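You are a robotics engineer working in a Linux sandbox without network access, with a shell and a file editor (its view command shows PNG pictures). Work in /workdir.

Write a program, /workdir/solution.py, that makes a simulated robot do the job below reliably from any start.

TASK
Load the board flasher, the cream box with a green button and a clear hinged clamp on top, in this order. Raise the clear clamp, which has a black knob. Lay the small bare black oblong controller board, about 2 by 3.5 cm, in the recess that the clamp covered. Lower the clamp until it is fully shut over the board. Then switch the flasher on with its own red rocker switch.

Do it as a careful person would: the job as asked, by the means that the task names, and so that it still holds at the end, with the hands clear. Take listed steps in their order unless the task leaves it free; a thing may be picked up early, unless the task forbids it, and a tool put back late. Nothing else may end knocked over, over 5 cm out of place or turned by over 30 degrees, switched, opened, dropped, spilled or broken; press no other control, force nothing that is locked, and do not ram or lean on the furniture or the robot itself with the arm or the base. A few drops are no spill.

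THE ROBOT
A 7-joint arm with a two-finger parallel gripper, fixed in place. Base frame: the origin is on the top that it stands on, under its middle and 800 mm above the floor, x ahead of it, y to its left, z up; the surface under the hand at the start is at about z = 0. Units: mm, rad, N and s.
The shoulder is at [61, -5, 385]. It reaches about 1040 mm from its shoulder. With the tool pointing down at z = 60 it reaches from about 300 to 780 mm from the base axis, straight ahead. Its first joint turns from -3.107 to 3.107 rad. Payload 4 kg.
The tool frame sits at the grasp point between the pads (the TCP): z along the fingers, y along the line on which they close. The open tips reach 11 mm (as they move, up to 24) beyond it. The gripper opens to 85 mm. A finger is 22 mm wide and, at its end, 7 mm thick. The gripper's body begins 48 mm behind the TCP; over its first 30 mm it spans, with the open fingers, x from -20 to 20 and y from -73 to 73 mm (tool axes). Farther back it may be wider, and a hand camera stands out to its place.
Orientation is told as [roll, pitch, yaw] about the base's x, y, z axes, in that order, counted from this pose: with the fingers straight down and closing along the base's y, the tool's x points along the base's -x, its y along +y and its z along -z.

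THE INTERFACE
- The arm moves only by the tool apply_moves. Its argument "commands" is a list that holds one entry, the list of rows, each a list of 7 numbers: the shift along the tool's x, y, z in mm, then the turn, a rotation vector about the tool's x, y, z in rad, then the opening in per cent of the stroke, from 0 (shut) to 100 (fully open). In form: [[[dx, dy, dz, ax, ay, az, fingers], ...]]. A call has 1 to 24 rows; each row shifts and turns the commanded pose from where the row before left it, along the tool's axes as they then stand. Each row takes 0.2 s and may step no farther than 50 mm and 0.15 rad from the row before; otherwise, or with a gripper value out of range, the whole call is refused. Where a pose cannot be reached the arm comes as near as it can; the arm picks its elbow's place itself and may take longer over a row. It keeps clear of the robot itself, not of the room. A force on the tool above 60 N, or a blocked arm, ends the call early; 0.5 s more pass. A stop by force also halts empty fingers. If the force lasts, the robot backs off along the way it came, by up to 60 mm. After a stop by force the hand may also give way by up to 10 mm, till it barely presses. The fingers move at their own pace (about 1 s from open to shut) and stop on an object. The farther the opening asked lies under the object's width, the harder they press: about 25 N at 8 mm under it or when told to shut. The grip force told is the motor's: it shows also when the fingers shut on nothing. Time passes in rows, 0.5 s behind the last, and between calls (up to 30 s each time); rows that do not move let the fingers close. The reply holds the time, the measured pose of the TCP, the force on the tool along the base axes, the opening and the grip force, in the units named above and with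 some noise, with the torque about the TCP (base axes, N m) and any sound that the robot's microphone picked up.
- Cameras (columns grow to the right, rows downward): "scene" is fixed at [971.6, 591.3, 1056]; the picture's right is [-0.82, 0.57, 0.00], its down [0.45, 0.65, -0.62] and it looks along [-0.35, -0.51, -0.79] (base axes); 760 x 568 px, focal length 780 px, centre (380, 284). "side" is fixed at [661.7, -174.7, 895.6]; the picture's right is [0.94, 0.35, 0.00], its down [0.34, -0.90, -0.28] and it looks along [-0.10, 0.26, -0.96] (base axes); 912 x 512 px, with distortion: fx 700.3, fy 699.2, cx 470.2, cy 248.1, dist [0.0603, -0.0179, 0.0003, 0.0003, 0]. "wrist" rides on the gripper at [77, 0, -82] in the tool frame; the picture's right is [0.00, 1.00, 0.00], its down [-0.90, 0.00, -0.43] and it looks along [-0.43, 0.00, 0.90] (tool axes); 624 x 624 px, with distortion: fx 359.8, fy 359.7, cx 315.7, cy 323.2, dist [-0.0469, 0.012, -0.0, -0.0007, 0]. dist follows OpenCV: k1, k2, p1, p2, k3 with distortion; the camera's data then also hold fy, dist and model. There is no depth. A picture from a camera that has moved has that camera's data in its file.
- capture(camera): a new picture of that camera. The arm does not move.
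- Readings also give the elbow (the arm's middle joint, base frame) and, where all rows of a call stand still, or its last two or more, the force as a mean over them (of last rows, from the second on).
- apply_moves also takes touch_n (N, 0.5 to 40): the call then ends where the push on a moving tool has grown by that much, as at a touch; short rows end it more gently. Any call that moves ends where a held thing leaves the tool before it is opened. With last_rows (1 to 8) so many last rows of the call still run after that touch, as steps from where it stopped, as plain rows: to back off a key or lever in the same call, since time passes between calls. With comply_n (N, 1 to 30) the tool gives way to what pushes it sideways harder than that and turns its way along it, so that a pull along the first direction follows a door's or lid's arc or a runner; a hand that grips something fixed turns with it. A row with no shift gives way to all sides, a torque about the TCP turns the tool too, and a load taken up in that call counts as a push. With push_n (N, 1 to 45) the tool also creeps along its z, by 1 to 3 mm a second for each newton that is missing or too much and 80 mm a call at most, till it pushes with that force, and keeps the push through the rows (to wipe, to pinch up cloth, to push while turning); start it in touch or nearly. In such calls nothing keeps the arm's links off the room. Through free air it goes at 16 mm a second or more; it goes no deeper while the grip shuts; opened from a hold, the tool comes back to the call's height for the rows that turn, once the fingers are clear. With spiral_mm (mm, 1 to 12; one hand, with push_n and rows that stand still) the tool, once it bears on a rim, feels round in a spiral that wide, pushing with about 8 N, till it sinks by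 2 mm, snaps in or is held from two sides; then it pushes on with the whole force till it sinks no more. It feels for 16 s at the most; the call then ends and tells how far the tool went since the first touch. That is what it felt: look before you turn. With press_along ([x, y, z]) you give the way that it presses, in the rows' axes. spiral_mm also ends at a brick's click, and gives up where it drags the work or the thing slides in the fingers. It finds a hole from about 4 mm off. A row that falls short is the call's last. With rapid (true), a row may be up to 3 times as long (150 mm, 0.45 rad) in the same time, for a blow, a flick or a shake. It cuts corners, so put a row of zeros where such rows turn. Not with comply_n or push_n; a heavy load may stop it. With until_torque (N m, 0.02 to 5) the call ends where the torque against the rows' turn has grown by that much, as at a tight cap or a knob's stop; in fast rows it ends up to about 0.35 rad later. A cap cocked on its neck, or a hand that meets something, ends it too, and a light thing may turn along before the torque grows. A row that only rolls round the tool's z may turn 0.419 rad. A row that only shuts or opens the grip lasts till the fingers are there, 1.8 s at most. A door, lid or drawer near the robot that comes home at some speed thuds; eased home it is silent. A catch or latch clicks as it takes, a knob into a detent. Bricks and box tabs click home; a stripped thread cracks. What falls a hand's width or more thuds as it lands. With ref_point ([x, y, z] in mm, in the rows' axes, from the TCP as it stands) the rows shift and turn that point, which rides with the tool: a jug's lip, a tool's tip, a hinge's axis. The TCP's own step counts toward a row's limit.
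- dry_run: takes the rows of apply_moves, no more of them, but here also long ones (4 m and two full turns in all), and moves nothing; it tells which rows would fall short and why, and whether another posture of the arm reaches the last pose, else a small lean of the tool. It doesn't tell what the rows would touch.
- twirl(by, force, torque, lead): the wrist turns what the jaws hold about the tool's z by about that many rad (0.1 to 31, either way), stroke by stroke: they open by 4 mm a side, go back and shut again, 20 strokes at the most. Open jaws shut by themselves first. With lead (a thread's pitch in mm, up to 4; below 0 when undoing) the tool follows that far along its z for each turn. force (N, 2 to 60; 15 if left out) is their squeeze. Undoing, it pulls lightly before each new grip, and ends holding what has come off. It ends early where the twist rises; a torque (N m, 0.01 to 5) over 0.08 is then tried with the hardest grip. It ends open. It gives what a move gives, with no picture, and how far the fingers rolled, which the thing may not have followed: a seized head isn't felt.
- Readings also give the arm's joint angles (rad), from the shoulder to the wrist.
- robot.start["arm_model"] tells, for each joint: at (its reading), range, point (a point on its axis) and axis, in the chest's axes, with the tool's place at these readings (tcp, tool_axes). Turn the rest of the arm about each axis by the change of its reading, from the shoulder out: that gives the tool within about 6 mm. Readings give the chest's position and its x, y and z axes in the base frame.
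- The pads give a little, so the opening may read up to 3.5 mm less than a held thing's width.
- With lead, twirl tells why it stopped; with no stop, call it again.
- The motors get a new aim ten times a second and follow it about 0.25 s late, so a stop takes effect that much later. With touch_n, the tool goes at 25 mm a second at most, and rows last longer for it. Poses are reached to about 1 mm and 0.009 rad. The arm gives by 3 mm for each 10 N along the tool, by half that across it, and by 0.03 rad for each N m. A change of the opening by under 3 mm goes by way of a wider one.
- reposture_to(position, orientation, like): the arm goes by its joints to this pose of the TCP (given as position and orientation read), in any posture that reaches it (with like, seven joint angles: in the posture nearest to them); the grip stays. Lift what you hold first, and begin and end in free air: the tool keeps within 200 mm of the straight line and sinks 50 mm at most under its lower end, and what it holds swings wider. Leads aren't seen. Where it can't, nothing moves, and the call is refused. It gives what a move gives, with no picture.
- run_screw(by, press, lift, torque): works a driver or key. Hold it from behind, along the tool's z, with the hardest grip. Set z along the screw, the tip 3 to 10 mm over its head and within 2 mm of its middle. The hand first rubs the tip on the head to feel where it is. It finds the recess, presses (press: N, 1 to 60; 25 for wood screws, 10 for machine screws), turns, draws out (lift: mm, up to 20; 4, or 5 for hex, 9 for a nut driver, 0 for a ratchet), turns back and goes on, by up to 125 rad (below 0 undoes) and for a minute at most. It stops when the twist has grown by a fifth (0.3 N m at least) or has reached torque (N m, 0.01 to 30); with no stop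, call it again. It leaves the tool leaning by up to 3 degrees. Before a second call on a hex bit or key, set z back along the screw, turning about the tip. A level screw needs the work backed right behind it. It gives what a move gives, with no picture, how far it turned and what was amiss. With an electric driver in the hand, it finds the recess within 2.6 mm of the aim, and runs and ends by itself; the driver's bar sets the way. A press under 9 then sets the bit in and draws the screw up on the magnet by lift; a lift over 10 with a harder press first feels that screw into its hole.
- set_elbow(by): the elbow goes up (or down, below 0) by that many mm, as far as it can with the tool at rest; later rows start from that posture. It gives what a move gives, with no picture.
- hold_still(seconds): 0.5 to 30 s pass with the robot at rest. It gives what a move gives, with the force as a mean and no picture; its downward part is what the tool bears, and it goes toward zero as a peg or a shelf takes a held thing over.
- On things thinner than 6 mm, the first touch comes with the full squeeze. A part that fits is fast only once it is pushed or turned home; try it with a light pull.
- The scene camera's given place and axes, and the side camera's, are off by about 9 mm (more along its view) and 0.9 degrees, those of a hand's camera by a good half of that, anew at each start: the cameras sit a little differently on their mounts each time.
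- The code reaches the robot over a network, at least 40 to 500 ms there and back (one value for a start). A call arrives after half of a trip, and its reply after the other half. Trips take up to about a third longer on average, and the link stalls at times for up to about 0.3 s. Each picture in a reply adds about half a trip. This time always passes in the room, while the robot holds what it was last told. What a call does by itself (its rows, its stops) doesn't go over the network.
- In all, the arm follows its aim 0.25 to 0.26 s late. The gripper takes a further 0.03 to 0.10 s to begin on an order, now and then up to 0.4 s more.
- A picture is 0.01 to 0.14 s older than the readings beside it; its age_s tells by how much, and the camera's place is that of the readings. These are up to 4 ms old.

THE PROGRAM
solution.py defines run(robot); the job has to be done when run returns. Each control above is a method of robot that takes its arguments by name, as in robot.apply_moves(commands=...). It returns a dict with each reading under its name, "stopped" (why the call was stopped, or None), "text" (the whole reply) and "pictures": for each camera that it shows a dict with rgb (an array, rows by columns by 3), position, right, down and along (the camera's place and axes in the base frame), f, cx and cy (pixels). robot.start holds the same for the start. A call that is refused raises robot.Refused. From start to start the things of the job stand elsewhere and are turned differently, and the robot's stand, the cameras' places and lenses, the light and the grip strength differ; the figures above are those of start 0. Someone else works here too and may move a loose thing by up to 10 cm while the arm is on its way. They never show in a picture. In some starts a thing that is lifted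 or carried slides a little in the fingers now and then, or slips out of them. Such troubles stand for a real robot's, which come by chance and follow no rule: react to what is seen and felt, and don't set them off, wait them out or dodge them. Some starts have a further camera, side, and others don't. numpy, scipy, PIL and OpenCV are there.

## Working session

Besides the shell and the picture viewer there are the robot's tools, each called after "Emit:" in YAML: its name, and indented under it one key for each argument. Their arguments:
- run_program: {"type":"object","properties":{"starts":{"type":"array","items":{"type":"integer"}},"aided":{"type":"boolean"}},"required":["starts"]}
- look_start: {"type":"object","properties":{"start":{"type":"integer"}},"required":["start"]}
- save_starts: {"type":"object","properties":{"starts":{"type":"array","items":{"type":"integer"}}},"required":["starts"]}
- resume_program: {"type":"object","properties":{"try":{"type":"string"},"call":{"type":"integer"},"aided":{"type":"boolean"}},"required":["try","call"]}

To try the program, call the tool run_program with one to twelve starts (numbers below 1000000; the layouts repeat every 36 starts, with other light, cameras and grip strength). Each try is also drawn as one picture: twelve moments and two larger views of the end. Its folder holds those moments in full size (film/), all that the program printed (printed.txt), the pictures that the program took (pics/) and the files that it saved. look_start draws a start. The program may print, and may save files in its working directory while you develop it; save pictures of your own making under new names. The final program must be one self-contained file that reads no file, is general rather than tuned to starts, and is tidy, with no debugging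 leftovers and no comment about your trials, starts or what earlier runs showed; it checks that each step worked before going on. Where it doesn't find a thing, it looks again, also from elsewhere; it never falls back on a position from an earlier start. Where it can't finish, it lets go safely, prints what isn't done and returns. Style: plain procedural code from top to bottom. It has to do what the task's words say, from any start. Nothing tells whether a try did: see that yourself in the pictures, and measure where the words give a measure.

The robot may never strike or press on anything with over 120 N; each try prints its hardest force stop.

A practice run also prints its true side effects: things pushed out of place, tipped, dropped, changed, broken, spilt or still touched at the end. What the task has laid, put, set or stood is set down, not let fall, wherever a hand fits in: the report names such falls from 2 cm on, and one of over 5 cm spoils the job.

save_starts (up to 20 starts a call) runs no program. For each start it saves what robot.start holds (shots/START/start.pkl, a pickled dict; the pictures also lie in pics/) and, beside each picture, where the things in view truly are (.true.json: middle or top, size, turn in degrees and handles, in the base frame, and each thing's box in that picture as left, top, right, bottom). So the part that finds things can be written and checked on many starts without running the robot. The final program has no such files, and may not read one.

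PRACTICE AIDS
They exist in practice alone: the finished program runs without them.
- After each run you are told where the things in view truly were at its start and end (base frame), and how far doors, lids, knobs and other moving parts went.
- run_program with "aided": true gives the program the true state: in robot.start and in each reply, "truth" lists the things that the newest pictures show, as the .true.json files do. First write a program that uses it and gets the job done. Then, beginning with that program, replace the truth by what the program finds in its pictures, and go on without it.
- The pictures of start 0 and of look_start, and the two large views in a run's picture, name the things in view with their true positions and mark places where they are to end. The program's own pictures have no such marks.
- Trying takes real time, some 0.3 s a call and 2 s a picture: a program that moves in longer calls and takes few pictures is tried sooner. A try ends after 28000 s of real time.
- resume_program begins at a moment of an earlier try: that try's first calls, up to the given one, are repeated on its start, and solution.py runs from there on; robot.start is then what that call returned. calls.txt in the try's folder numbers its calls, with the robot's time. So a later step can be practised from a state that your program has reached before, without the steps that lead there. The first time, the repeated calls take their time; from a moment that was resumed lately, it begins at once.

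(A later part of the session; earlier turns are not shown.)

View /workdir/dev/z.png

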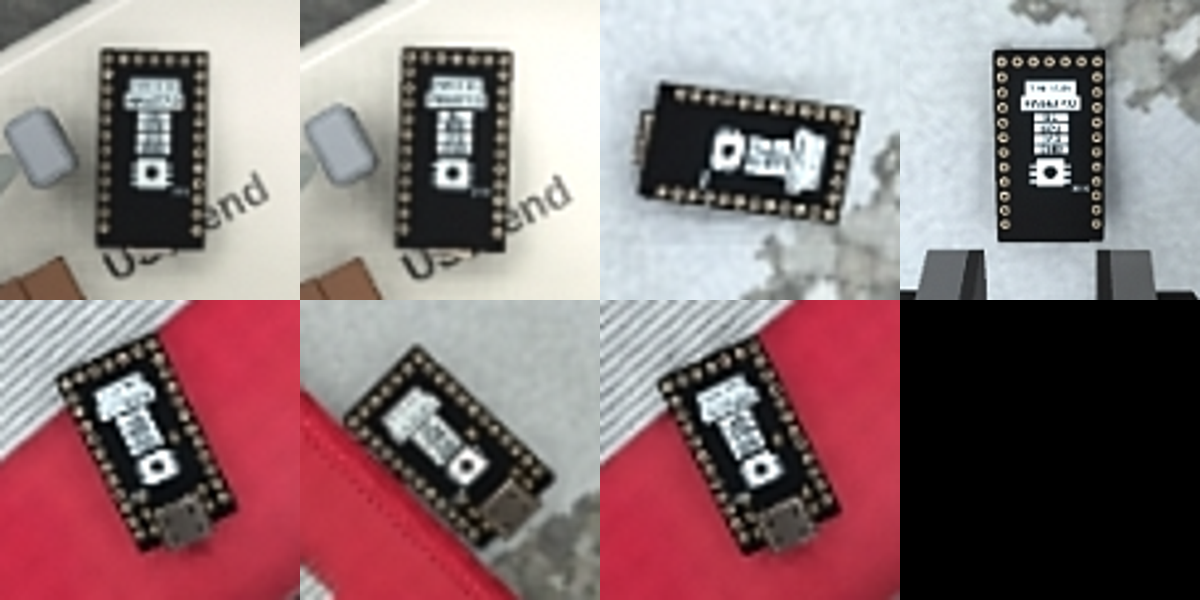

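```bash
cd /workdir/dev && cat mk.sh && cat p1_head.py && cat p2_see.py
```

```text
#!/bin/bash
cd /workdir/dev; cat p1_head.py p2_see.py p3_move.py ${MAIN:-p4_main.py} > ../solution.py; [ "$1" = clean ] || cat devwrap.py >> ../solution.py; python3 -m py_compile ../solution.py && rm -rf ../__pycache__
"""Load the board flasher: raise the clamp, seat the controller board, shut the clamp, switch on.

Lengths are in mm. A pose is a pair (position, rotation matrix) in the base frame.
Flasher frame: the origin is on the bench under the middle of the recess, Y points to the hinge, Z up.
Board frame: the origin is in the middle of its printed face, Y points to the USB socket, Z out of the face.
"""
import contextlib
import functools
import itertools

import cv2
import numpy as np
from scipy.ndimage import gaussian_filter, map_coordinates
from scipy.optimize import least_squares
from scipy.spatial.transform import Rotation

# The flasher, in its own frame.
TOP_Z = 45.3
RIM_Z = 48.3
BUTTON = np.array([55.0, -20.0, 50.0])
HINGE = np.array([0.0, 42.0, 56.3])
KNOB_FROM_HINGE = np.array([0.0, -71.0, 15.0])
KNOB_RADIUS = 7.0
CLAMP_OPEN = np.radians(105)
ROCKER_TOP = np.array([-23.5, -77.0, 31.0])
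DISPLAY = np.array([28.0, -70.0, 22.0])

# The board.
BOARD_WIDTH = 17.8
BOARD_LENGTH = 33.0
BOARD_THICKNESS = 1.6
SOCKET_WIDTH = 8.8
ENTRY_TILT = 0.07
SEAT = np.array([0.0, 0.0, TOP_Z + BOARD_THICKNESS])

# The hand and the arm.
TIP = 23.2
FINGER_HALF_WIDTH = 11.0
FINGER_THICKNESS = 7.0
STROKE = 85.0
CLEAR_Z = 175.0
CAMERA_IN_TOOL = np.array([77.0, 0.0, -82.0])
CAMERA_TILT = 0.445
PITCHES = np.arange(-0.6, 0.33, 0.02)
DOWN = np.diag([-1.0, 1.0, -1.0])
EX, EY, EZ = np.eye(3)

state = {}


class Setback(Exception):
    """A step did not work out."""


# ---------------------------------------------------------------- geometry

def turn(vector):
    return Rotation.from_rotvec(vector).as_matrix()


def turn_vector(matrix):
    return Rotation.from_matrix(matrix).as_rotvec()


def wrap(angle):
    return (angle + np.pi) % (2 * np.pi) - np.pi


def heading(vector):
    return np.arctan2(vector[1], vector[0])


def to_base(pose, points):
    return pose[0] + np.asarray(points, float) @ pose[1].T


def to_local(pose, points):
    return (np.asarray(points, float) - pose[0]) @ pose[1]


def compose(outer, inner):
    return to_base(outer, inner[0]), outer[1] @ inner[1]


def inverse(pose):
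    return -pose[0] @ pose[1], pose[1].T


def grid(xs, ys, z):
    x, y = np.meshgrid(xs, ys)
    return np.stack([x, y, np.full(x.shape, float(z))], axis=-1)


def knob_point(angle):
    """The middle of the knob in the flasher's frame, with the clamp raised by that angle."""
    return HINGE + turn(-angle * EX) @ KNOB_FROM_HINGE


# ---------------------------------------------------------------- cameras

def make_view(picture, tool, opening):
    """A picture with its camera's data; the tool's pose is given for the wrist camera and None for a fixed one."""
    rgb = np.ascontiguousarray(picture["rgb"], dtype=np.uint8)
    axes = np.array([picture["right"], picture["down"], picture["along"]], float).T
    return {
        "rgb": rgb,
        "grey": cv2.cvtColor(rgb, cv2.COLOR_RGB2GRAY).astype(float),
        "white": rgb.min(axis=2).astype(float),
        "pose": (np.array(picture["position"], float), Rotation.from_matrix(axes).as_matrix()),
        "focal": np.array([picture["f"], picture.get("fy", picture["f"])], float),
        "centre": np.array([picture["cx"], picture["cy"]], float) - 0.5,
        "dist": np.array(picture.get("dist", np.zeros(5)), float),
        "tool": tool,
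        "opening": opening,
    }


def camera_pose(view, mount=None):
    """The camera's pose, corrected for the way the wrist camera sits on its mount."""
    if view["tool"] is None:
        return view["pose"]
    mount = state["mount"] if mount is None else mount
    position, axes = compose(view["pose"], (mount[:3], turn(mount[3:])))
    return position + state["camera_shift"], axes


def project(view, points):
    local = to_local(camera_pose(view), points)
    flat = np.clip(local[..., :2] / np.maximum(local[..., 2:], 1.0), -1.5, 1.5)
    x, y = flat[..., 0], flat[..., 1]
    k1, k2, p1, p2, k3 = view["dist"]
    r2 = x * x + y * y
    gain = 1 + r2 * (k1 + r2 * (k2 + r2 * k3))
    bent = np.stack([x * gain + 2 * p1 * x * y + p2 * (r2 + 2 * x * x),
                     y * gain + p1 * (r2 + 2 * y * y) + 2 * p2 * x * y], axis=-1)
    return bent * view["focal"] + view["centre"]


def sight_lines(view, pixels):
    """Unit vectors through these pixels, in the camera's axes."""
    bent = (np.asarray(pixels, float).reshape(-1, 1, 2) - view["centre"]) / view["focal"]
    flat = cv2.undistortPoints(bent, np.eye(3), view["dist"]).reshape(-1, 2)
    lines = np.c_[flat, np.ones(len(flat))]
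    return lines / np.linalg.norm(lines, axis=1, keepdims=True)


def on_level(view, pixels, z):
    origin, axes = camera_pose(view)
    lines = sight_lines(view, pixels) @ axes.T
    return origin + lines * ((z - origin[2]) / np.minimum(lines[:, 2:], -0.05))


def in_picture(view, pixels):
    height, width = view["grey"].shape
    return np.all((pixels > 1) & (pixels < [width - 2, height - 2]), axis=-1)


def behind_fingers(view, points):
    """Which of these points the fingers hide from the wrist camera."""
    rays = to_local(view["tool"], points) - CAMERA_IN_TOOL
    inner, tip = view["opening"] / 2, TIP - 12 * (view["opening"] / STROKE) ** 2
    hidden = np.zeros(len(points), bool)
    for x in np.linspace(-FINGER_HALF_WIDTH - 1, FINGER_HALF_WIDTH + 1, 9):
        share = (CAMERA_IN_TOOL[0] - x) / np.maximum(-rays[:, 0], 1.0)
        _, y, z = (CAMERA_IN_TOOL + share[:, None] * rays).T
        thickness = FINGER_THICKNESS + 1.5 + np.clip(-0.7 * z, 0, 15)
        hidden |= (share < 1.02) & (z < tip + 1.5) & (np.abs(y) > inner - 1.2) & (np.abs(y) < inner + thickness)
    return hidden


def sample(image, pixels):
    return map_coordinates(image, [pixels[..., 1], pixels[..., 0]], order=1, mode="nearest")


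def pixel_size(view, point):
    return np.linalg.norm(camera_pose(view)[0] - point) / view["focal"][0]


def ray_gaps(pair, mount):
    """For matched features of two views: by how many pixels the rays miss, and at what height they meet."""
    view_a, view_b, lines_a, lines_b = pair
    (origin_a, axes_a), (origin_b, axes_b) = camera_pose(view_a, mount), camera_pose(view_b, mount)
    a, b, base = lines_a @ axes_a.T, lines_b @ axes_b.T, origin_b - origin_a
    normal = np.cross(a, b)
    sine = np.linalg.norm(normal, axis=1) + 1e-9
    normal /= sine[:, None]
    range_a = np.sum(np.cross(base, b) * normal, axis=1) / sine
    range_b = np.sum(np.cross(base, a) * normal, axis=1) / sine
    return normal @ base / np.hypot(range_a, range_b) * view_a["focal"][0], origin_a[2] + a[:, 2] * range_a


def calibrate_mount(views):
    """Find how the wrist camera sits on its mount from the bench's texture in several views."""
    sift = cv2.SIFT_create(2000, contrastThreshold=0.015, enable_precise_upscale=True)
    for view in views:
        if "features" not in view:
            points, descriptors = sift.detectAndCompute(view["grey"].astype(np.uint8), None)
            view["features"] = sight_lines(view, [p.pt for p in points]), descriptors
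    pairs = []
    for view_a, view_b in itertools.combinations(views, 2):
        (lines_a, marks_a), (lines_b, marks_b) = view_a["features"], view_b["features"]
        matches = [(m.queryIdx, m.trainIdx) for m, runner_up in cv2.BFMatcher().knnMatch(marks_a, marks_b, k=2)
                   if m.distance < 0.75 * runner_up.distance]
        if len(matches) < 20:
            continue
        a, b = np.array(matches).T
        gaps, heights = ray_gaps((view_a, view_b, lines_a[a], lines_b[b]), state["mount"])
        likely = np.flatnonzero((np.abs(gaps) < 30) & (np.abs(heights - 20) < 80))
        if len(likely) >= 20:
            likely = likely[::len(likely) // 250 + 1]
            pairs.append((view_a, view_b, lines_a[a[likely]], lines_b[b[likely]]))
    if len(pairs) < 3:
        return False
    mount = state["mount"]
    for tolerance in (5.0, 1.0, 0.3):
        fit = least_squares(lambda m: np.concatenate([ray_gaps(pair, m)[0] for pair in pairs]), mount,
                            loss="cauchy", f_scale=tolerance, x_scale=[1, 1, 1, 0.003, 0.003, 0.003])
        mount = fit.x
    if np.median(np.abs(fit.fun)) > 0.6:
        return False
    state["mount"] = mount
    state["camera_shift"] = np.mean([to_base(view["tool"], CAMERA_IN_TOOL) - view["pose"][0] for view in views], axis=0)
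    return True


# ---------------------------------------------------------------- seeing the flasher

def spot_flasher(view):
    """Rough pose of the cream top around a green button as (score, pose); the score is 0 if none shows."""
    red, green, blue = np.moveaxis(cv2.GaussianBlur(view["rgb"], (0, 0), 0.8).astype(float), 2, 0)
    greenish = (green > 1.22 * red + 5) & (green > 1.08 * blue + 5)
    count, _, stats, middles = cv2.connectedComponentsWithStats(greenish.astype(np.uint8))
    points = grid(np.arange(-56, 97, 8), np.arange(-86, 77, 8), TOP_Z).reshape(-1, 3)
    outside = np.max(np.abs(points[:, :2] - [20, -5]) - [60, 65], axis=1)
    under_clamp = (np.abs(points[:, 0]) < 26) & (np.abs(points[:, 1] - 5) < 50)
    on_top = (outside < -2) & ~under_clamp & (np.linalg.norm(points - BUTTON, axis=1) > 15)
    ring = np.array([17 * turn(a * EZ) @ EX for a in np.arange(0, 6.28, 0.4)]) - [0, 0, 5]
    best = 0.0, None
    for blob in range(1, count):
        button = on_level(view, middles[blob], BUTTON[2])[0]
        area = stats[blob, cv2.CC_STAT_AREA] * pixel_size(view, button) ** 2
        cream = np.median(sample(view["white"], project(view, button + ring)))
        if not 90 < area < 1100 or cream < 1.25 * np.median(view["white"]):
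            continue
        for yaw in np.radians(np.arange(0, 360, 3)):
            pose = button - turn(yaw * EZ) @ BUTTON, turn(yaw * EZ)
            pixels = project(view, to_base(pose, points))
            seen = in_picture(view, pixels)
            if np.mean(seen[on_top]) < 0.4 or not np.any(seen & (outside > 2)):
                continue
            bright = np.clip((sample(view["white"], pixels) / cream - 0.6) / 0.25, 0, 1)
            score = bright[seen & on_top].mean() - bright[seen & (outside > 2)].mean()
            if score > best[0]:
                best = score, pose
    return best


def walls(x0, x1, y0, y1, top, foot, inset, darker, facing=1):
    """Points along the four walls of an upright block (or, with facing -1, of a hollow).

    A row holds x, y, the way the wall faces (x, y), the heights of its top and its foot, and
    +1 or -1 as the picture gets darker or brighter that way. A foot of nan gives no contrast.
    """
    rows = []
    for x in np.arange(x0 + inset, x1 - inset + 0.1, (x1 - x0 - 2 * inset) / 11):
        rows += [(x, y0, 0, -facing), (x, y1, 0, facing)]
    for y in np.arange(y0 + inset, y1 - inset + 0.1, (y1 - y0 - 2 * inset) / 11):
        rows += [(x0, y, -facing, 0), (x1, y, facing, 0)]
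    return np.array([row + (top, foot, darker) for row in rows])


def case_walls():
    case = walls(-39.1, 79.05, -68.85, 59.15, TOP_Z - 0.7, np.nan, 8, 1)
    case[case[:, 3] == -1, 5] = TOP_Z - 1.5
    return np.vstack([case, walls(45.4, 64.9, -28.7, -11.1, BUTTON[2] - 0.5, TOP_Z, 3, -1)])


def nest_walls():
    frame = walls(-17.45, 17.45, -24.95, 25.0, RIM_Z, TOP_Z, 2, -1)
    frame[(frame[:, 3] == 1) & (np.abs(frame[:, 0]) < 9.5), 1] += 0.5
    return np.vstack([frame, walls(-9.5, 9.5, -17.1, 17.7, RIM_Z, TOP_Z, 2, -1, facing=-1)])


def find_edges(view, pose, model, reach):
    """Look across each wall's outline for the step in whiteness; gives model points, pixels and directions."""
    facing = np.c_[model[:, 2:4], np.zeros(len(model))]
    points = model[:, [0, 1, 4]]
    shows = np.sum((to_local(pose, camera_pose(view)[0]) - points) * facing, axis=1) > 0
    points[shows, 2] = model[shows, 5]
    usable = np.isfinite(points[:, 2])
    points, facing, darker = points[usable], facing[usable], model[usable, 6]
    pixels = project(view, to_base(pose, points))
    along = project(view, to_base(pose, points + np.cross(EZ, facing))) - pixels
    along /= np.linalg.norm(along, axis=1, keepdims=True)
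    across = along[:, ::-1] * [1, -1]
    across *= np.sign(np.sum(across * (project(view, to_base(pose, points + facing)) - pixels), axis=1))[:, None]
    span = reach / pixel_size(view, pose[0] + TOP_Z * EZ) + 1.5
    steps = np.arange(-span, span, 0.1)
    line = pixels[:, None] + across[:, None] * steps[:, None]
    profile = np.mean([sample(view["white"], line + along[:, None] * k) for k in (-1.5, -0.5, 0.5, 1.5)], axis=0)
    slope = -darker[:, None] * gaussian_filter(profile, (0, 6), order=(0, 1), mode="nearest") * 10
    peak = slope.argmax(axis=1)
    shown = in_picture(view, pixels) & ~behind_fingers(view, to_base(pose, points))
    good = shown & (slope.max(axis=1) > 8) & (peak > 5) & (peak < len(steps) - 6)
    return points[good], (pixels + across * steps[peak, None])[good], across[good], max(24, shown.sum())


def fit_flasher(views, pose, model, reaches):
    """Refine the flasher's pose on its edges. Gives the pose and the share of the edges that agree."""
    height_weight = 0.3 if len(views) > 2 else 100.0

    def posed(x):
        return x[:3], turn(x[3] * EZ)

    def misses(x):
        gaps = [np.sum((project(view, to_base(posed(x), points)) - pixels) * across, axis=1)
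                for view, (points, pixels, across, _) in zip(views, edges)]
        return np.concatenate(gaps + [(x[:3] - pose[0]) * [0.02, 0.02, height_weight]])

    x = np.r_[pose[0], heading(pose[1][:, 0])]
    for reach in reaches:
        edges = [find_edges(view, posed(x), model, reach) for view in views]
        x = least_squares(misses, x, loss="cauchy", f_scale=0.4 * reach, x_scale=[1, 1, 1, 0.02]).x
    return posed(x), np.sum(np.abs(misses(x)[:-3]) < 1.2) / sum(edge[3] for edge in edges)


def clamp_angle(views, flasher):
    """The clamp's angle: where on its arc the knob shows as a dark disc in all views."""
    angles = np.radians(np.arange(-3, 109, 0.5))
    knobs = to_base(flasher, [knob_point(angle) for angle in angles])
    circle = np.array([[np.cos(a), np.sin(a), 0] for a in np.arange(0, 6.28, 0.26)])
    scores = np.zeros(len(angles))
    for view in views:
        shade = np.log(view["grey"] + 15)
        rim = circle @ camera_pose(view)[1].T
        inner, outer = (np.mean([sample(shade, project(view, knobs[:, None] + r * rim)) for r in radii], axis=(0, 2))
                        for radii in ((2, 4, 5, 6), (7.5, 8.5, 9.5)))
        scores += (outer - inner) / len(views)
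    return angles[scores.argmax()], scores.max()


def display_is_lit(view, flasher):
    """The display on the front shows green letters once the flasher is on."""
    points = DISPLAY + grid(np.arange(-26, 26, 0.4), np.arange(-9, 9, 0.4), 0)[..., [0, 2, 1]]
    pixels = project(view, to_base(flasher, points))
    red, green, blue = (sample(layer.astype(float), pixels) for layer in np.moveaxis(view["rgb"], 2, 0))
    return np.mean((green > 1.15 * red + 12) & (green > 1.05 * blue + 5)) > 0.05


# ---------------------------------------------------------------- seeing the board

@functools.cache
def board_layers(blur):
    """Maps of the white print and of the gold pads on the board's face, at ten cells a mm."""
    x, y = np.meshgrid(np.arange(-14, 14.01, 0.1), np.arange(-22, 22.01, 0.1))
    white = np.zeros(x.shape)
    for half_width, y0, y1, shade in ((3.0, 1.3, 6.3, 1.0), (2.9, -6.5, 0.8, 0.8),
                                      (5.0, -9.3, -6.7, 0.85), (4.25, -11.9, -9.3, 0.8)):
        white[(np.abs(x) < half_width) & (y > y0) & (y <= y1)] = shade
    white[np.hypot(x, y - 3.8) < 1.1] = 0
    gold = np.zeros(x.shape)
    pads = [(side * 3, row) for side in (-1, 1) for row in range(12)] + [(column, 0) for column in range(-2, 3)]
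    for column, row in pads:
        distance = np.hypot(x - 2.54 * column, y + 14.9 - 2.54 * row)
        gold[distance < 0.95] = np.where(distance[distance < 0.95] < 0.45, 0.3, 1)
    return gaussian_filter(white, 10 * blur), gaussian_filter(gold, 10 * blur)


def board_print(points, blur):
    """How much white print and how much gold pad the board's face shows at these points."""
    return [sample(layer, 10 * (points[..., :2] + [14, 22])) for layer in board_layers(round(blur, 1))]


def off_socket(points):
    """The USB socket is left out: it stands above the face and its shine changes."""
    return (np.abs(points[..., 0]) > 6.0) | (points[..., 1] < 7.0)


def spot_boards(view, z, middle, radius, count):
    """The most board-like places on a level near a point, best first, as (score, pose)."""
    size = pixel_size(view, np.r_[middle[:2], z])
    step = np.clip(size, 0.8, 1.2)
    offsets = np.arange(-radius, radius, step)
    places = grid(middle[0] + offsets, middle[1] + offsets, z)
    pixels = project(view, places).astype(np.float32)
    shade = np.sqrt(view["rgb"].max(axis=2).astype(np.float32))
    shade = cv2.GaussianBlur(shade, (0, 0), 0.5 * step / size)
    flat = cv2.remap(shade, pixels[..., 0], pixels[..., 1], cv2.INTER_LINEAR, borderMode=cv2.BORDER_REPLICATE)
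    half = int(21.6 / step)
    patch = grid(np.arange(-half, half + 1) * step, np.arange(-half, half + 1) * step, 0)
    yaws = np.radians(np.arange(0, 360, 7.5))
    local = np.array([patch @ turn(yaw * EZ) for yaw in yaws])
    white, gold = board_print(local, 0.8)
    outside = np.max(np.abs(local[..., :2]) - [BOARD_WIDTH / 2, BOARD_LENGTH / 2], axis=-1)
    looks = (np.sqrt(white + 0.35 * gold + 0.6 * np.clip(outside / 1.6 + 0.5, 0, 1) + 0.05)).astype(np.float32)
    masks = ((outside < 2) & off_socket(local)).astype(np.float32)
    scores = np.array([cv2.matchTemplate(flat, look, cv2.TM_CCOEFF_NORMED, mask=mask)
                       for look, mask in zip(looks, masks)])
    scores[~np.isfinite(scores) | (scores > 1)] = 0
    best = scores.max(axis=0) * in_picture(view, pixels)[half:-half, half:-half]
    found = []
    for _ in range(count):
        row, column = np.unravel_index(best.argmax(), best.shape)
        yaw = yaws[scores[:, row, column].argmax()]
        found.append((best[row, column], (places[row + half, column + half], turn(yaw * EZ))))
        cv2.circle(best, (int(column), int(row)), half, 0, -1)
    return found


def fit_board(views, pose, slack):
    """Refine the board's pose on its print and pads. Gives the pose and how alike they look (0 to 1).

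    The slack tells how far (mm) its height and how far (rad) its tilt may be off the given pose.
    """
    def posed(x):
        return compose(pose, (x[:3], turn(x[3:])))

    def prepared(blur):
        spacing = max(0.4, blur)
        face = grid(np.arange(-8.4, 8.5, spacing), np.arange(-16, 14.5, spacing), 0).reshape(-1, 3)
        layers = []
        for view in views:
            points = face[off_socket(face) & ~behind_fingers(view, to_base(pose, face))]
            size = pixel_size(view, pose[0])
            white, gold = board_print(points, np.hypot(blur, 0.75 * size))
            lights = np.exp(-((points[:, 1:2] - [-16, -8, 0, 8]) / 8) ** 2)
            basis = np.linalg.qr(np.c_[white[:, None] * lights, gold[:, None] * lights[:, ::3], lights])[0]
            layers.append((view, points, gaussian_filter(view["grey"], blur / size), basis))
        return layers

    def unexplained(x, layers):
        parts = []
        for view, points, image, basis in layers:
            seen = sample(image, project(view, to_base(posed(x), points)))
            seen = (seen - seen.mean() + 1e-3) / (seen.std() + 1e-3)
            parts.append(seen - basis @ (basis.T @ seen))
        return np.concatenate(parts)

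    def misses(x, layers):
        return np.r_[unexplained(x, layers), x[2] / slack[0], x[3:5] / slack[1]]

    coarse, fine = prepared(0.7), prepared(0.0)
    guesses = [np.array([x, y, 0, 0, 0, yaw]) for x in np.arange(-2, 2.1) for y in np.arange(-4, 4.1)
               for yaw in (-0.06, 0, 0.06)]
    best = min(guesses, key=lambda x: np.sum(unexplained(x, coarse) ** 2))
    for layers in (coarse, fine):
        best += least_squares(lambda x: misses(best + x, layers), np.zeros(6), max_nfev=20,
                              x_scale=[1, 1, 1, 0.05, 0.05, 0.05]).x
    return posed(best), 1 - np.mean(unexplained(best, fine) ** 2)
```

```bash
cd /workdir/dev && cat p3_move.py && cat devwrap.py
```

```text
# ---------------------------------------------------------------- moving

def begin(robot):
    model = robot.start["arm_model"]
    joints = np.array(model["point"], float)
    state.update(robot=robot, reply=robot.start, mount=np.zeros(6), camera_shift=np.zeros(3), opening=STROKE,
                 flasher=None, clamp=0.0, board=None, picked_at=None)
    state["command"] = tool_pose()
    state["shoulder"] = np.array(robot.start["chest position"]) + joints[1]
    state["wrist_to_tcp"] = np.linalg.norm(joints[5] - model["tcp"])
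    state["span"] = np.linalg.norm(joints[3] - joints[1]) + np.linalg.norm(joints[5] - joints[3]) - 9


def tool_pose():
    reply = state["reply"]
    return np.array(reply["position"], float), Rotation.from_euler("xyz", reply["orientation"]).as_matrix() @ DOWN


def grip_width():
    return state["reply"]["grip_width"]


def shifted(pose, shift):
    return pose[0] + shift, pose[1]


def placed(point, axes, tool_point):
    """The tool pose with these axes that brings a point of the tool to the given one."""
    return point - axes @ tool_point, axes


def in_reach(pose):
    return np.linalg.norm(pose[0] - state["wrist_to_tcp"] * pose[1][:, 2] - state["shoulder"]) < state["span"]


def azimuth(point):
    return heading(point - state["shoulder"])


def move(poses, opening=None, step=40.0, rest=1, **options):
    """Go through these tool poses in straight lines. Gives why the move was stopped, or None."""
    if opening is not None:
        state["opening"] = opening
    fingers = float(np.clip(100 * state["opening"] / STROKE, 0, 100))
    position, axes = state["command"]
    rows = []
    for goal, goal_axes in poses:
        spin = turn_vector(axes.T @ goal_axes)
        count = int(max(1, np.ceil(np.linalg.norm(goal - position) / step), np.ceil(np.linalg.norm(spin) / 0.13)))
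        for _ in range(count):
            rows.append([*map(float, (goal - position) @ axes / count), *map(float, spin / count), fingers])
            axes = axes @ turn(spin / count)
        position = goal
    rows += [[0.0] * 6 + [fingers]] * rest
    for first in range(0, len(rows), 24):
        state["reply"] = state["robot"].apply_moves(commands=[rows[first:first + 24]], **options)
        stopped = state["reply"]["stopped"] or ("out of reach" in state["reply"]["text"] and "the arm fell short")
        if stopped:
            state["command"] = tool_pose()
            return stopped
    state["command"] = position, axes
    return None


def glide(poses, opening=None, step=40.0, **options):
    """A move that is expected to meet nothing."""
    stopped = move(poses, opening, step, **options)
    if stopped:
        raise Setback(stopped)


def sneak(pose):
    """A slow move among things, which ends at once if it meets one."""
    glide([pose], step=8.0, rest=2, touch_n=8)


def feel(shift, newtons):
    """Creep along this shift until the tool is pushed back. Tells whether it was."""
    return bool(move([shifted(state["command"], shift)], step=1.5, rest=0, touch_n=newtons))


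def rise(height):
    glide([shifted(state["command"], height * EZ)], step=20.0)


def set_fingers(opening):
    move([], opening, rest=3)


def leaning(yaw, lean):
    """Tool axes for a yaw (0: camera towards -x) and a lean given as a level rotation vector."""
    return turn(lean) @ turn(yaw * EZ) @ DOWN


def yaw_and_lean(axes):
    pivot = np.cross(-EZ, axes[:, 2])
    lean = pivot * np.arcsin(np.linalg.norm(pivot)) / max(np.linalg.norm(pivot), 1e-9)
    return heading((turn(-lean) @ axes @ DOWN)[:, 0]), lean


def outward_lean(point, angle):
    return angle * turn(azimuth(point) * EZ) @ -EY


def hand_pose(frame, point, tool_point, pitch, roll):
    """The tool pose that brings a point of the tool to a point of the frame.

    The fingers close along the frame's X, with the camera on its -Y side. Pitch leans the hand to +Y, roll to +X.
    """
    axes = frame[1] @ turn(roll * EY) @ turn(-pitch * EX) @ leaning(np.pi / 2, np.zeros(3))
    return placed(to_base(frame, point), axes, tool_point)


def choose_lean(plan, pitches, wanted, roll_weight=3.0, rolls=np.arange(-0.6, 0.61, 0.02)):
    """The (pitch, roll) nearest the wanted pitch for which the planned pose is in reach."""
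    for pitch, roll in sorted(itertools.product(pitches, rolls),
                              key=lambda lean: np.hypot(lean[0] - wanted, roll_weight * lean[1])):
        if in_reach(plan(pitch, roll)):
            return pitch, roll
    raise Setback("the place is out of reach")


def travel(goal, height, opening=None, via=()):
    """Rise to that height, cross to above the goal, turning the way the wrist allows, and go down to it."""
    start, start_axes = state["command"]
    (start_yaw, start_lean), (goal_yaw, goal_lean) = yaw_and_lean(start_axes), yaw_and_lean(goal[1])
    joints = state["reply"]["joint angles"]
    wound = joints[6] + joints[4] * np.cos(joints[5])
    start_twist = wound + wrap(start_yaw - np.pi - azimuth(start) - wound)
    goal_twist = wrap(goal_yaw - np.pi - azimuth(goal[0]))
    corners = np.array([[x, y, max(z, height)] for x, y, z in (start, *via, goal[0])])
    along = np.r_[0, np.cumsum(np.linalg.norm(np.diff(corners, axis=0), axis=1) + 1e-6)]
    count = int(max(1, np.ceil(abs(goal_twist - start_twist) / 0.115), np.ceil(along[-1] / 35)))
    poses = []
    for share in np.linspace(0, 1, count + 1):
        position = np.array([np.interp(share * along[-1], along, values) for values in corners.T])
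        yaw = np.pi + azimuth(position) + start_twist + share * (goal_twist - start_twist)
        lean = start_lean + share * (goal_lean - start_lean)
        for extra in np.arange(0, 0.6, 0.02):
            pose = position, leaning(yaw, lean + outward_lean(position, extra))
            if in_reach(pose):
                break
        poses.append(pose)
    glide(poses + [goal], opening, rest=2)
    line_up(TIP * EZ, 1.1)


def line_up(point, tolerance):
    """The arm settles a little off each aim, so aim anew until this point of the tool is where it was sent."""
    goal = state["command"]
    for attempt in range(30):
        now = tool_pose()
        miss = to_base(now, point) - to_base(goal, point)
        spin = turn_vector(now[1] @ goal[1].T)
        across = abs(miss @ goal[1][:, 1]) + abs(spin[2]) * BOARD_LENGTH / 2
        if max(across, 0.5 * np.linalg.norm(miss)) < tolerance + 0.01 * attempt:
            return
        state["command"] = placed(to_base(goal, point) + 0.65 * miss, turn(0.5 * spin) @ goal[1], point)
        glide([goal], rest=2)


def capture(camera="wrist"):
    picture = state["robot"].capture(camera=camera)["pictures"][camera]
    return make_view(picture, tool_pose() if camera == "wrist" else None, grip_width())


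def look_at(target, distance, twist=0.0, lean=CAMERA_TILT):
    """A wrist picture of the target. At twist 0 the camera rides on the side away from the robot."""
    sight = np.array([-np.sin(CAMERA_TILT), 0, np.cos(CAMERA_TILT)])
    for angle in np.arange(lean, 1.0, 0.02):
        axes = leaning(np.pi + azimuth(target) + twist, outward_lean(target, angle))
        pose = placed(target, axes, CAMERA_IN_TOOL + distance * sight)
        if in_reach(pose):
            break
    travel(pose, CLEAR_Z, None if state["picked_at"] else STROKE)
    return capture()



import pickle as _pk, time as _tm
np.set_printoptions(precision=2,suppress=True,linewidth=160)
def show(po): return 'None' if po is None else f"{np.round(po[0],2)} rpy {np.round(Rotation.from_matrix(po[1]).as_euler('xyz',degrees=True),1)}"
_out=open('log.txt','w')
def _p(*a): print(*a,file=_out,flush=True)
_snap={}
class _Spy:
    def __init__(s,r): s.r=r;s.start=r.start;s.Refused=r.Refused;s.n=0;s.log=[]
    def __getattr__(s,k):
        def f(**a):
            r=getattr(s.r,k)(**a);s.n+=1
            s.log.append((s.n,k,a,{x:y for x,y in r.items() if x!='pictures'}));_snap[s.n]={x:y for x,y in state.items() if x not in('robot','reply')}
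            if 'position' in r:
                extra=[l for l in r['text'].split('\n') if l.split(':')[0] not in ('t','position','orientation','contact_force','grip_width','gripper_force','joint angles','elbow','chest position','chest axes','ft_torque','mean force','mean torque',"joints allow a turn about the tool's z of") and l!=r['stopped']]
                _p(f"   #{s.n} t{r['t']} {r['position']} {r['orientation']} F{r.get('mean force',r['contact_force'])} w{r['grip_width']} q{np.round(r['joint angles'],2)}",r['stopped'] or '',*extra)
            elif 'truth' in r:
                _p(f'   #{s.n} {k}',*[(t['name'].split()[-1],*[t[x] for x in ('now','top','yaw','tilt') if x in t],*([t['centre'],t['foot_top_z']] if t['name']=='controller board' else [])) for t in r['truth'] if t['name'] in('flasher clamp','controller board','flasher switch','flasher nest')])
            else: _p(f'   #{s.n} {k}',r['text'][:300].replace('\n',' | '))
            return r
        return f
def _fmt(x):
    if isinstance(x,tuple) and len(x)==2 and getattr(x[1],'shape',0)==(3,3): return show(x)
    if isinstance(x,(tuple,list)): return '('+' '.join(map(_fmt,x))+')'
    if isinstance(x,(float,np.floating)): return f'{x:.3f}'
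    return str(x)
def _wrap(name,enter=False):
    f=globals().get(name)
    if f is None: return
    def g(*a,**k):
        if enter: _p('>>',name)
        try: r=f(*a,**k)
        except Setback as e:
            _p('!!',name,e);raise
        if not enter and r is not None: _p(' =',name,_fmt(r))
        if name=='line_up' and a[1]<0.5: _p(' = lined up',show(compose(inverse(state['command']),tool_pose())))
        return r
    globals()[name]=g
for _n in 'spot_flasher fit_flasher clamp_angle spot_boards fit_board calibrate_mount seat_pitch board_in_hand board_on_flasher is_seated line_up display_is_lit'.split(): _wrap(_n)
for _n in 'find_flasher find_board swing_clamp pick_board lay_board switch_on let_go raise_clamp lower_clamp ease_in seat_board'.split(): _wrap(_n,True)
_run=run
def run(robot):
    spy=_Spy(robot)
    try:_run(spy)
    finally:
        _p('mount',state.get('mount'),'cpu',_tm.process_time());_pk.dump((spy.log,state.get('mount')),open('log.pkl','wb'));_pk.dump(_snap,open('snap.pkl','wb'))
```

```bash
cd /workdir/dev && cat p4_main.py
```

```text
# ---------------------------------------------------------------- finding things

def bench_views():
    """Pictures of the bench, each with the place it is of: by the fixed cameras, then by the wrist's from all over."""
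    cameras = [camera for camera in state["robot"].start["pictures"] if camera != "wrist"]
    views = [capture(camera) for camera in cameras]
    middle = on_level(views[0], views[0]["centre"], 0)[0] if state["flasher"] is None else state["flasher"][0]
    spots = [state["shoulder"] * [1, 1, 0] + reach * turn((azimuth(middle) + bearing) * EZ) @ EX
             for reach, bearing in ((480, 0), (480, 0.5), (720, 0.35), (720, 0), (720, -0.35), (480, -0.5))]
    for view in views:
        yield view, spots[0], 400
    for spot in spots:
        yield look_at(spot, 340, 0, 0.3), spot, 240


def locate_flasher(views, guess):
    """The flasher's exact pose in these wrist views, or None if they don't show it well."""
    for score, pose in itertools.chain([(1.0, guess)], map(spot_flasher, views)):
        if score > 0.4:
            pose, share = fit_flasher(views, (np.r_[pose[0][:2], guess[0][2]], pose[1]), case_walls(), (6, 3, 1.5))
            if share > 0.55:
                return pose
    return None


def locate_recess(views):
    """Sharpen the flasher's pose on the frame round the recess."""
    pose, share = fit_flasher(views, state["flasher"], nest_walls(), (1.5, 1))
    if share > 0.3:
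        state["flasher"] = pose


def inspect_flasher(guess, stances):
    """Look at the flasher from several sides and note its pose and the clamp's angle. Tells whether it was there."""
    views = [look_at(to_base(guess, [10, -5, TOP_Z]), *stance) for stance in stances]
    if not state["mount"].any() and not calibrate_mount(views):
        return False
    flasher = locate_flasher(views, guess)
    if flasher is not None:
        state["flasher"], state["clamp"] = flasher, clamp_angle(views, flasher)[0]
    return flasher is not None


def find_flasher():
    stances = [(270, 1.2, 0.15), (300, 0, 0.44), (270, -1.2, 0.15)]
    if state["flasher"] is not None and inspect_flasher(state["flasher"], stances):
        return
    if not state["mount"].any():
        stances = [(220, 1.3, 0.15), (300, 0, 0.44), (220, 0, 0.75), (190, 0, 0.44), (220, -1.3, 0.15)]
    for view, _, _ in bench_views():
        score, guess = spot_flasher(view)
        if score > 0.4 and inspect_flasher(guess, stances):
            return
    raise Setback("the flasher was not found")


def approach(plan, height, opening=None, via=()):
    """Go to the planned pose by the flasher, until a picture from there shows the flasher where it was."""
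    for _ in range(3):
        travel(plan(), height, opening, via)
        view = capture()
        seen, share = fit_flasher([view], state["flasher"], case_walls(), (5, 2.5, 1.5))
        shift, spin = compose(inverse(state["flasher"]), seen)
        if share > 0.45 and np.linalg.norm(shift) < 2.5 and abs(heading(spin[:, 0])) < 0.04:
            return view
        find_flasher()
        height, via = CLEAR_Z, ()
    raise Setback("the flasher could not be made out from near")


def board_near(view, point, radius, levels):
    """The board's pose if this wrist view shows it near the point and on one of the levels, else None."""
    score, pose = max((spot_boards(view, z, point, radius, 1)[0] for z in levels), key=lambda found: found[0])
    if score > 0.6:
        pose, likeness = fit_board([view], pose, (4, 0.2))
        if likeness > 0.65:
            return pose
    return None


def find_board():
    """The board's pose as the wrist camera sees it; it is looked for where it last was, then all over the bench."""
    def places():
        if state["board"] is not None:
            yield state["board"]
        for view, spot, radius in bench_views():
            yield from (pose[0] for score, pose in spot_boards(view, 7.0, spot, radius, 3) if score > 0.66)

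    for place in places():
        board = board_near(look_at(place, 290, 0, 0.2), place, 140, (7.0, 27.0, SEAT[2]))
        if board is not None:
            state["board"] = board[0]
            return board
    raise Setback("the board was not found")


# ---------------------------------------------------------------- the clamp

def knob_path(first, last):
    """Tool poses that carry the pinched knob from one angle of the clamp to another.

    They run a little under the knob's arc where the clamp stands upright, so that the loose flasher stays put.
    """
    def plan(angle, pinch):
        return functools.partial(hand_pose, state["flasher"], knob_point(angle) - 1.2 * np.sin(angle) * EZ, pinch)

    pitches = np.arange(-0.7, 0.5, 0.02)
    roll = max((choose_lean(plan(angle, TIP * EZ), pitches, 0, 2.0)[1] for angle in (first, last)), key=abs)
    open_pitch = choose_lean(plan(max(first, last), TIP * EZ), pitches, 0, rolls=[roll])[0]
    pinch = np.array([np.clip(2.5 - 10 * open_pitch, 2.5, 5.5), 0, TIP - 4.5])
    poses = []
    for angle in np.linspace(first, last, 2 + int(abs(last - first) / 0.085)):
        pitch = choose_lean(plan(angle, pinch), np.arange(-0.7, 0.5, 0.005), 0, rolls=[roll])[0]
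        if angle - pitch < 2.12 or not poses:
            poses.append(plan(angle, pinch)(pitch, roll))
    return poses


def swing_clamp(angle):
    """Pinch the knob, lead the clamp along its arc to that angle, let go and look at the result."""
    approach(lambda: shifted(knob_path(state["clamp"], angle)[0], 30 * EZ), CLEAR_Z, 30)
    path = knob_path(state["clamp"], angle)
    sneak(path[0])
    set_fingers(0)
    if abs(grip_width() - 2 * KNOB_RADIUS) < 3.5:
        stopped = move(path[1:])
        if angle == 0 and not stopped:
            feel(-4 * EZ, 4)
    set_fingers(28)
    rise(35)
    find_flasher()


def clamp_is_up():
    """The more the hand has to lean to the hinge over the recess, the farther the clamp must be open."""
    return state["clamp"] > np.clip(1.52 + 0.8 * seat_pitch(), 1.3, 1.7)


def raise_clamp(attempt):
    find_flasher()
    if not clamp_is_up():
        swing_clamp(CLAMP_OPEN)
    if not clamp_is_up():
        raise Setback("the clamp is not up")


def lower_clamp(attempt):
    """Shut the clamp. If it keeps standing off, the board is in its way and is laid anew."""
    if attempt % 3 == 2:
        raise_clamp(0)
        seat_board(0)
    elif attempt:
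        find_flasher()
    swing_clamp(0)
    if state["clamp"] > np.radians(0.7):
        raise Setback("the clamp is not shut")


# ---------------------------------------------------------------- the board

def low_corner(pitch):
    """The middle of the fingertips' lowest edge, in the tool frame."""
    return np.array([-FINGER_HALF_WIDTH if pitch > 0 else FINGER_HALF_WIDTH, 0, TIP])


def socket_grip(board, pitch, roll):
    """The tool pose with the fingertips on the board's face, on both sides of its socket."""
    return hand_pose(board, [0, 16.0 if pitch > 0 else 8.5, 0], low_corner(pitch), pitch, roll)


def seat_pitch():
    """How the hand has to lean to the board in order to reach the recess with it."""
    entering = compose(state["flasher"], (SEAT + 5 * EZ, turn(ENTRY_TILT * EX)))
    return choose_lean(functools.partial(socket_grip, entering), PITCHES + ENTRY_TILT, -0.07)[0]


def board_in_hand(view, gripped):
    """The held board's pose in the tool frame, starting from how it was gripped."""
    if abs(grip_width() - SOCKET_WIDTH) > 2.5:
        raise Setback("the board is not in the fingers")
    board, likeness = fit_board([view], compose(view["tool"], gripped), (0.05, 0.1))
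    if likeness < 0.5:
        raise Setback("the board sits askew in the fingers")
    return compose(inverse(view["tool"]), board)


def pick_board():
    """Take the board by its socket, leaning as the hand will have to at the recess. Gives its pose in the tool frame."""
    board = find_board()
    lean = choose_lean(functools.partial(socket_grip, board), PITCHES + ENTRY_TILT, seat_pitch())
    travel(shifted(socket_grip(board, *lean), 35 * EZ), CLEAR_Z, SOCKET_WIDTH + 5)
    believed, board = board, board_near(capture(), board[0], 50, [board[0][2]])
    if board is None or np.linalg.norm(board[0] - believed[0]) > 12:
        raise Setback("the board is no longer where it was")
    sneak(shifted(socket_grip(board, *lean), 7 * EZ))
    line_up(TIP * EZ, 0.7)
    if not feel(-13 * EZ, 3):
        raise Setback("the fingers did not find the board")
    state["picked_at"] = tool_pose()
    set_fingers(0)
    lying = compose(inverse(tool_pose()), board)
    lowest = to_local(lying, low_corner(lean[0]))[2]
    gripped = (lying[0] + lowest * lying[1][:, 2]) * [1, 0, 1], lying[1]
    rise(25)
    return board_in_hand(capture(), gripped)


def entry_pose(held, gap):
    """The tool pose that holds the board that far over the rim, its free end low and a little short of its place.

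    Also gives how far the hand can go down from there with the fingers off the rim and the board off the floor.
    """
    signs = np.array(list(itertools.product((-1, 1), (-1, 1), (1,))))
    tips = signs * [FINGER_HALF_WIDTH, SOCKET_WIDTH / 2 + FINGER_THICKNESS + 2, TIP]
    corners = to_base(held, signs * [BOARD_WIDTH / 2, BOARD_LENGTH / 2, -BOARD_THICKNESS])

    def plan(pitch, roll):
        axes = hand_pose((np.zeros(3), np.eye(3)), np.zeros(3), np.zeros(3), pitch, roll)[1]
        axes = turn((np.pi / 2 - heading(axes @ held[1][:, 1])) * EZ) @ axes
        depth = -((np.vstack([tips, corners]) - held[0]) @ axes.T)[:, 2].min()
        return compose(state["flasher"], placed(np.array([0, 1.2, RIM_Z + gap + depth]), axes, held[0]))

    level_pitch = np.arctan2(held[1][0, 2], -held[1][2, 2])
    pose = plan(*choose_lean(plan, np.arange(-0.7, 0.34, 0.01), level_pitch - ENTRY_TILT))
    lowest_tip, lowest_corner = (to_local(state["flasher"], to_base(pose, part))[:, 2].min() for part in (tips, corners))
    return pose, min(lowest_tip - RIM_Z - 1.0, lowest_corner - TOP_Z - 0.3)


def lay_board(held):
    """Carry the board low, round the raised clamp, dip its free end into the recess, slide it home and let go."""
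    side, behind, _ = to_local(state["flasher"], tool_pose()[0])
    via = [to_base(state["flasher"], [np.sign(side) * 110, -10, 0])] if behind > 0 and abs(side) > 30 else []
    view = approach(lambda: entry_pose(held, 25)[0], 100.0, via=via)
    locate_recess([view])
    held = board_in_hand(view, held)
    sneak(entry_pose(held, 6)[0])
    view = capture()
    locate_recess([view])
    held = board_in_hand(view, held)
    pose, depth = entry_pose(held, 1.0)
    sneak(pose)
    line_up(held[0], 0.2)
    feel((pose[0][2] - depth - tool_pose()[0][2]) * EZ, 3)
    move([shifted(state["command"], -2.2 * state["flasher"][1][:, 1])], step=0.8)
    capture()
    set_fingers(SOCKET_WIDTH + 4)
    state["picked_at"], state["board"] = None, to_base(state["flasher"], SEAT)
    glide([shifted(state["command"], 8 * EZ), shifted(state["command"], 40 * EZ)], step=16.0)


def board_on_flasher():
    """The board's pose in the flasher's frame, from two views over the recess."""
    position, axes = state["command"]
    sideways = state["flasher"][1][:, 0]
    views = [capture()]
    glide([(position + 60 * np.sign(sideways @ (state["shoulder"] - position)) * sideways, axes)])
    views.append(capture())
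    glide([(position, axes)])
    locate_recess(views)
    board = board_near(views[0], to_base(state["flasher"], SEAT), 45, [SEAT[2] + 1])
    if board is None:
        raise Setback("the board is not at the recess")
    return compose(inverse(state["flasher"]), fit_board(views, board, (4, 0.4))[0])


def is_seated(board):
    """A board with its socket, an end or a side on the rim is tilted; one that lies across the rim is high."""
    (x, y, z), (side_tilt, end_tilt, _) = board[0], board[1][:, 2]
    return (np.hypot(x, y) < 1.5 and z < SEAT[2] + 2 and board[1][1, 1] > 0.99
            and abs(side_tilt) < 0.07 and -0.022 < end_tilt < 0.04)


def seat_board(attempt):
    lay_board(pick_board())
    if not is_seated(board_on_flasher()):
        raise Setback("the board does not lie flat in the recess")


# ---------------------------------------------------------------- the rocker

def switch_on(attempt):
    """Press the rocker's upper half in with the edge of the shut fingertips, until the display lights."""
    def plan(pitch, roll):
        spot = ROCKER_TOP + [0, -7, max(0.0, 20 * pitch - 4)]
        return hand_pose(state["flasher"], spot, np.array([-FINGER_HALF_WIDTH, 0, TIP]), pitch, roll)

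    def ready():
        return plan(*choose_lean(plan, PITCHES, -0.1, 0.8))

    if attempt:
        find_flasher()
    view = approach(lambda: shifted(ready(), 60 * EZ), CLEAR_Z, STROKE)
    if not display_is_lit(view, state["flasher"]):
        set_fingers(0)
        glide([shifted(ready(), 25 * EZ)], step=20.0)
        sneak(ready())
        feel((12.5 + attempt) * state["flasher"][1][:, 1], 8)
        glide([ready(), shifted(ready(), 60 * EZ)], step=20.0)
        set_fingers(STROKE)
        if not display_is_lit(capture(), state["flasher"]):
            raise Setback("the display is dark")


# ---------------------------------------------------------------- the job

def let_go():
    """Put the board back if it is held, open the fingers and lift the hand clear."""
    if state["picked_at"]:
        if grip_width() > 5:
            with contextlib.suppress(Setback):
                travel(shifted(state["picked_at"], 8 * EZ), CLEAR_Z)
                feel(-12 * EZ, 4)
        state["picked_at"], state["board"] = None, np.r_[tool_pose()[0][:2], 7.0]
    set_fingers(max(28, grip_width()))
    move([shifted(state["command"], max(0.0, CLEAR_Z - state["command"][0][2]) * EZ)], step=20.0)


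def persist(step):
    """Try a step until it has worked, starting anew with an empty hand after each setback."""
    for attempt in range(6):
        try:
            step(attempt)
            return True
        except (Setback, state["robot"].Refused) as setback:
            print("Setback:", setback)
            let_go()
    return False


def run(robot):
    begin(robot)
    steps = [("raising the clamp", raise_clamp), ("laying the board in the recess", seat_board),
             ("shutting the clamp", lower_clamp), ("switching the flasher on", switch_on)]
    for index, (_, step) in enumerate(steps):
        if not persist(step):
            print("Not done:", ", ".join(name for name, _ in steps[index:]))
            return
    let_go()
    print("The board is clamped in the flasher and the flasher is on.")
```

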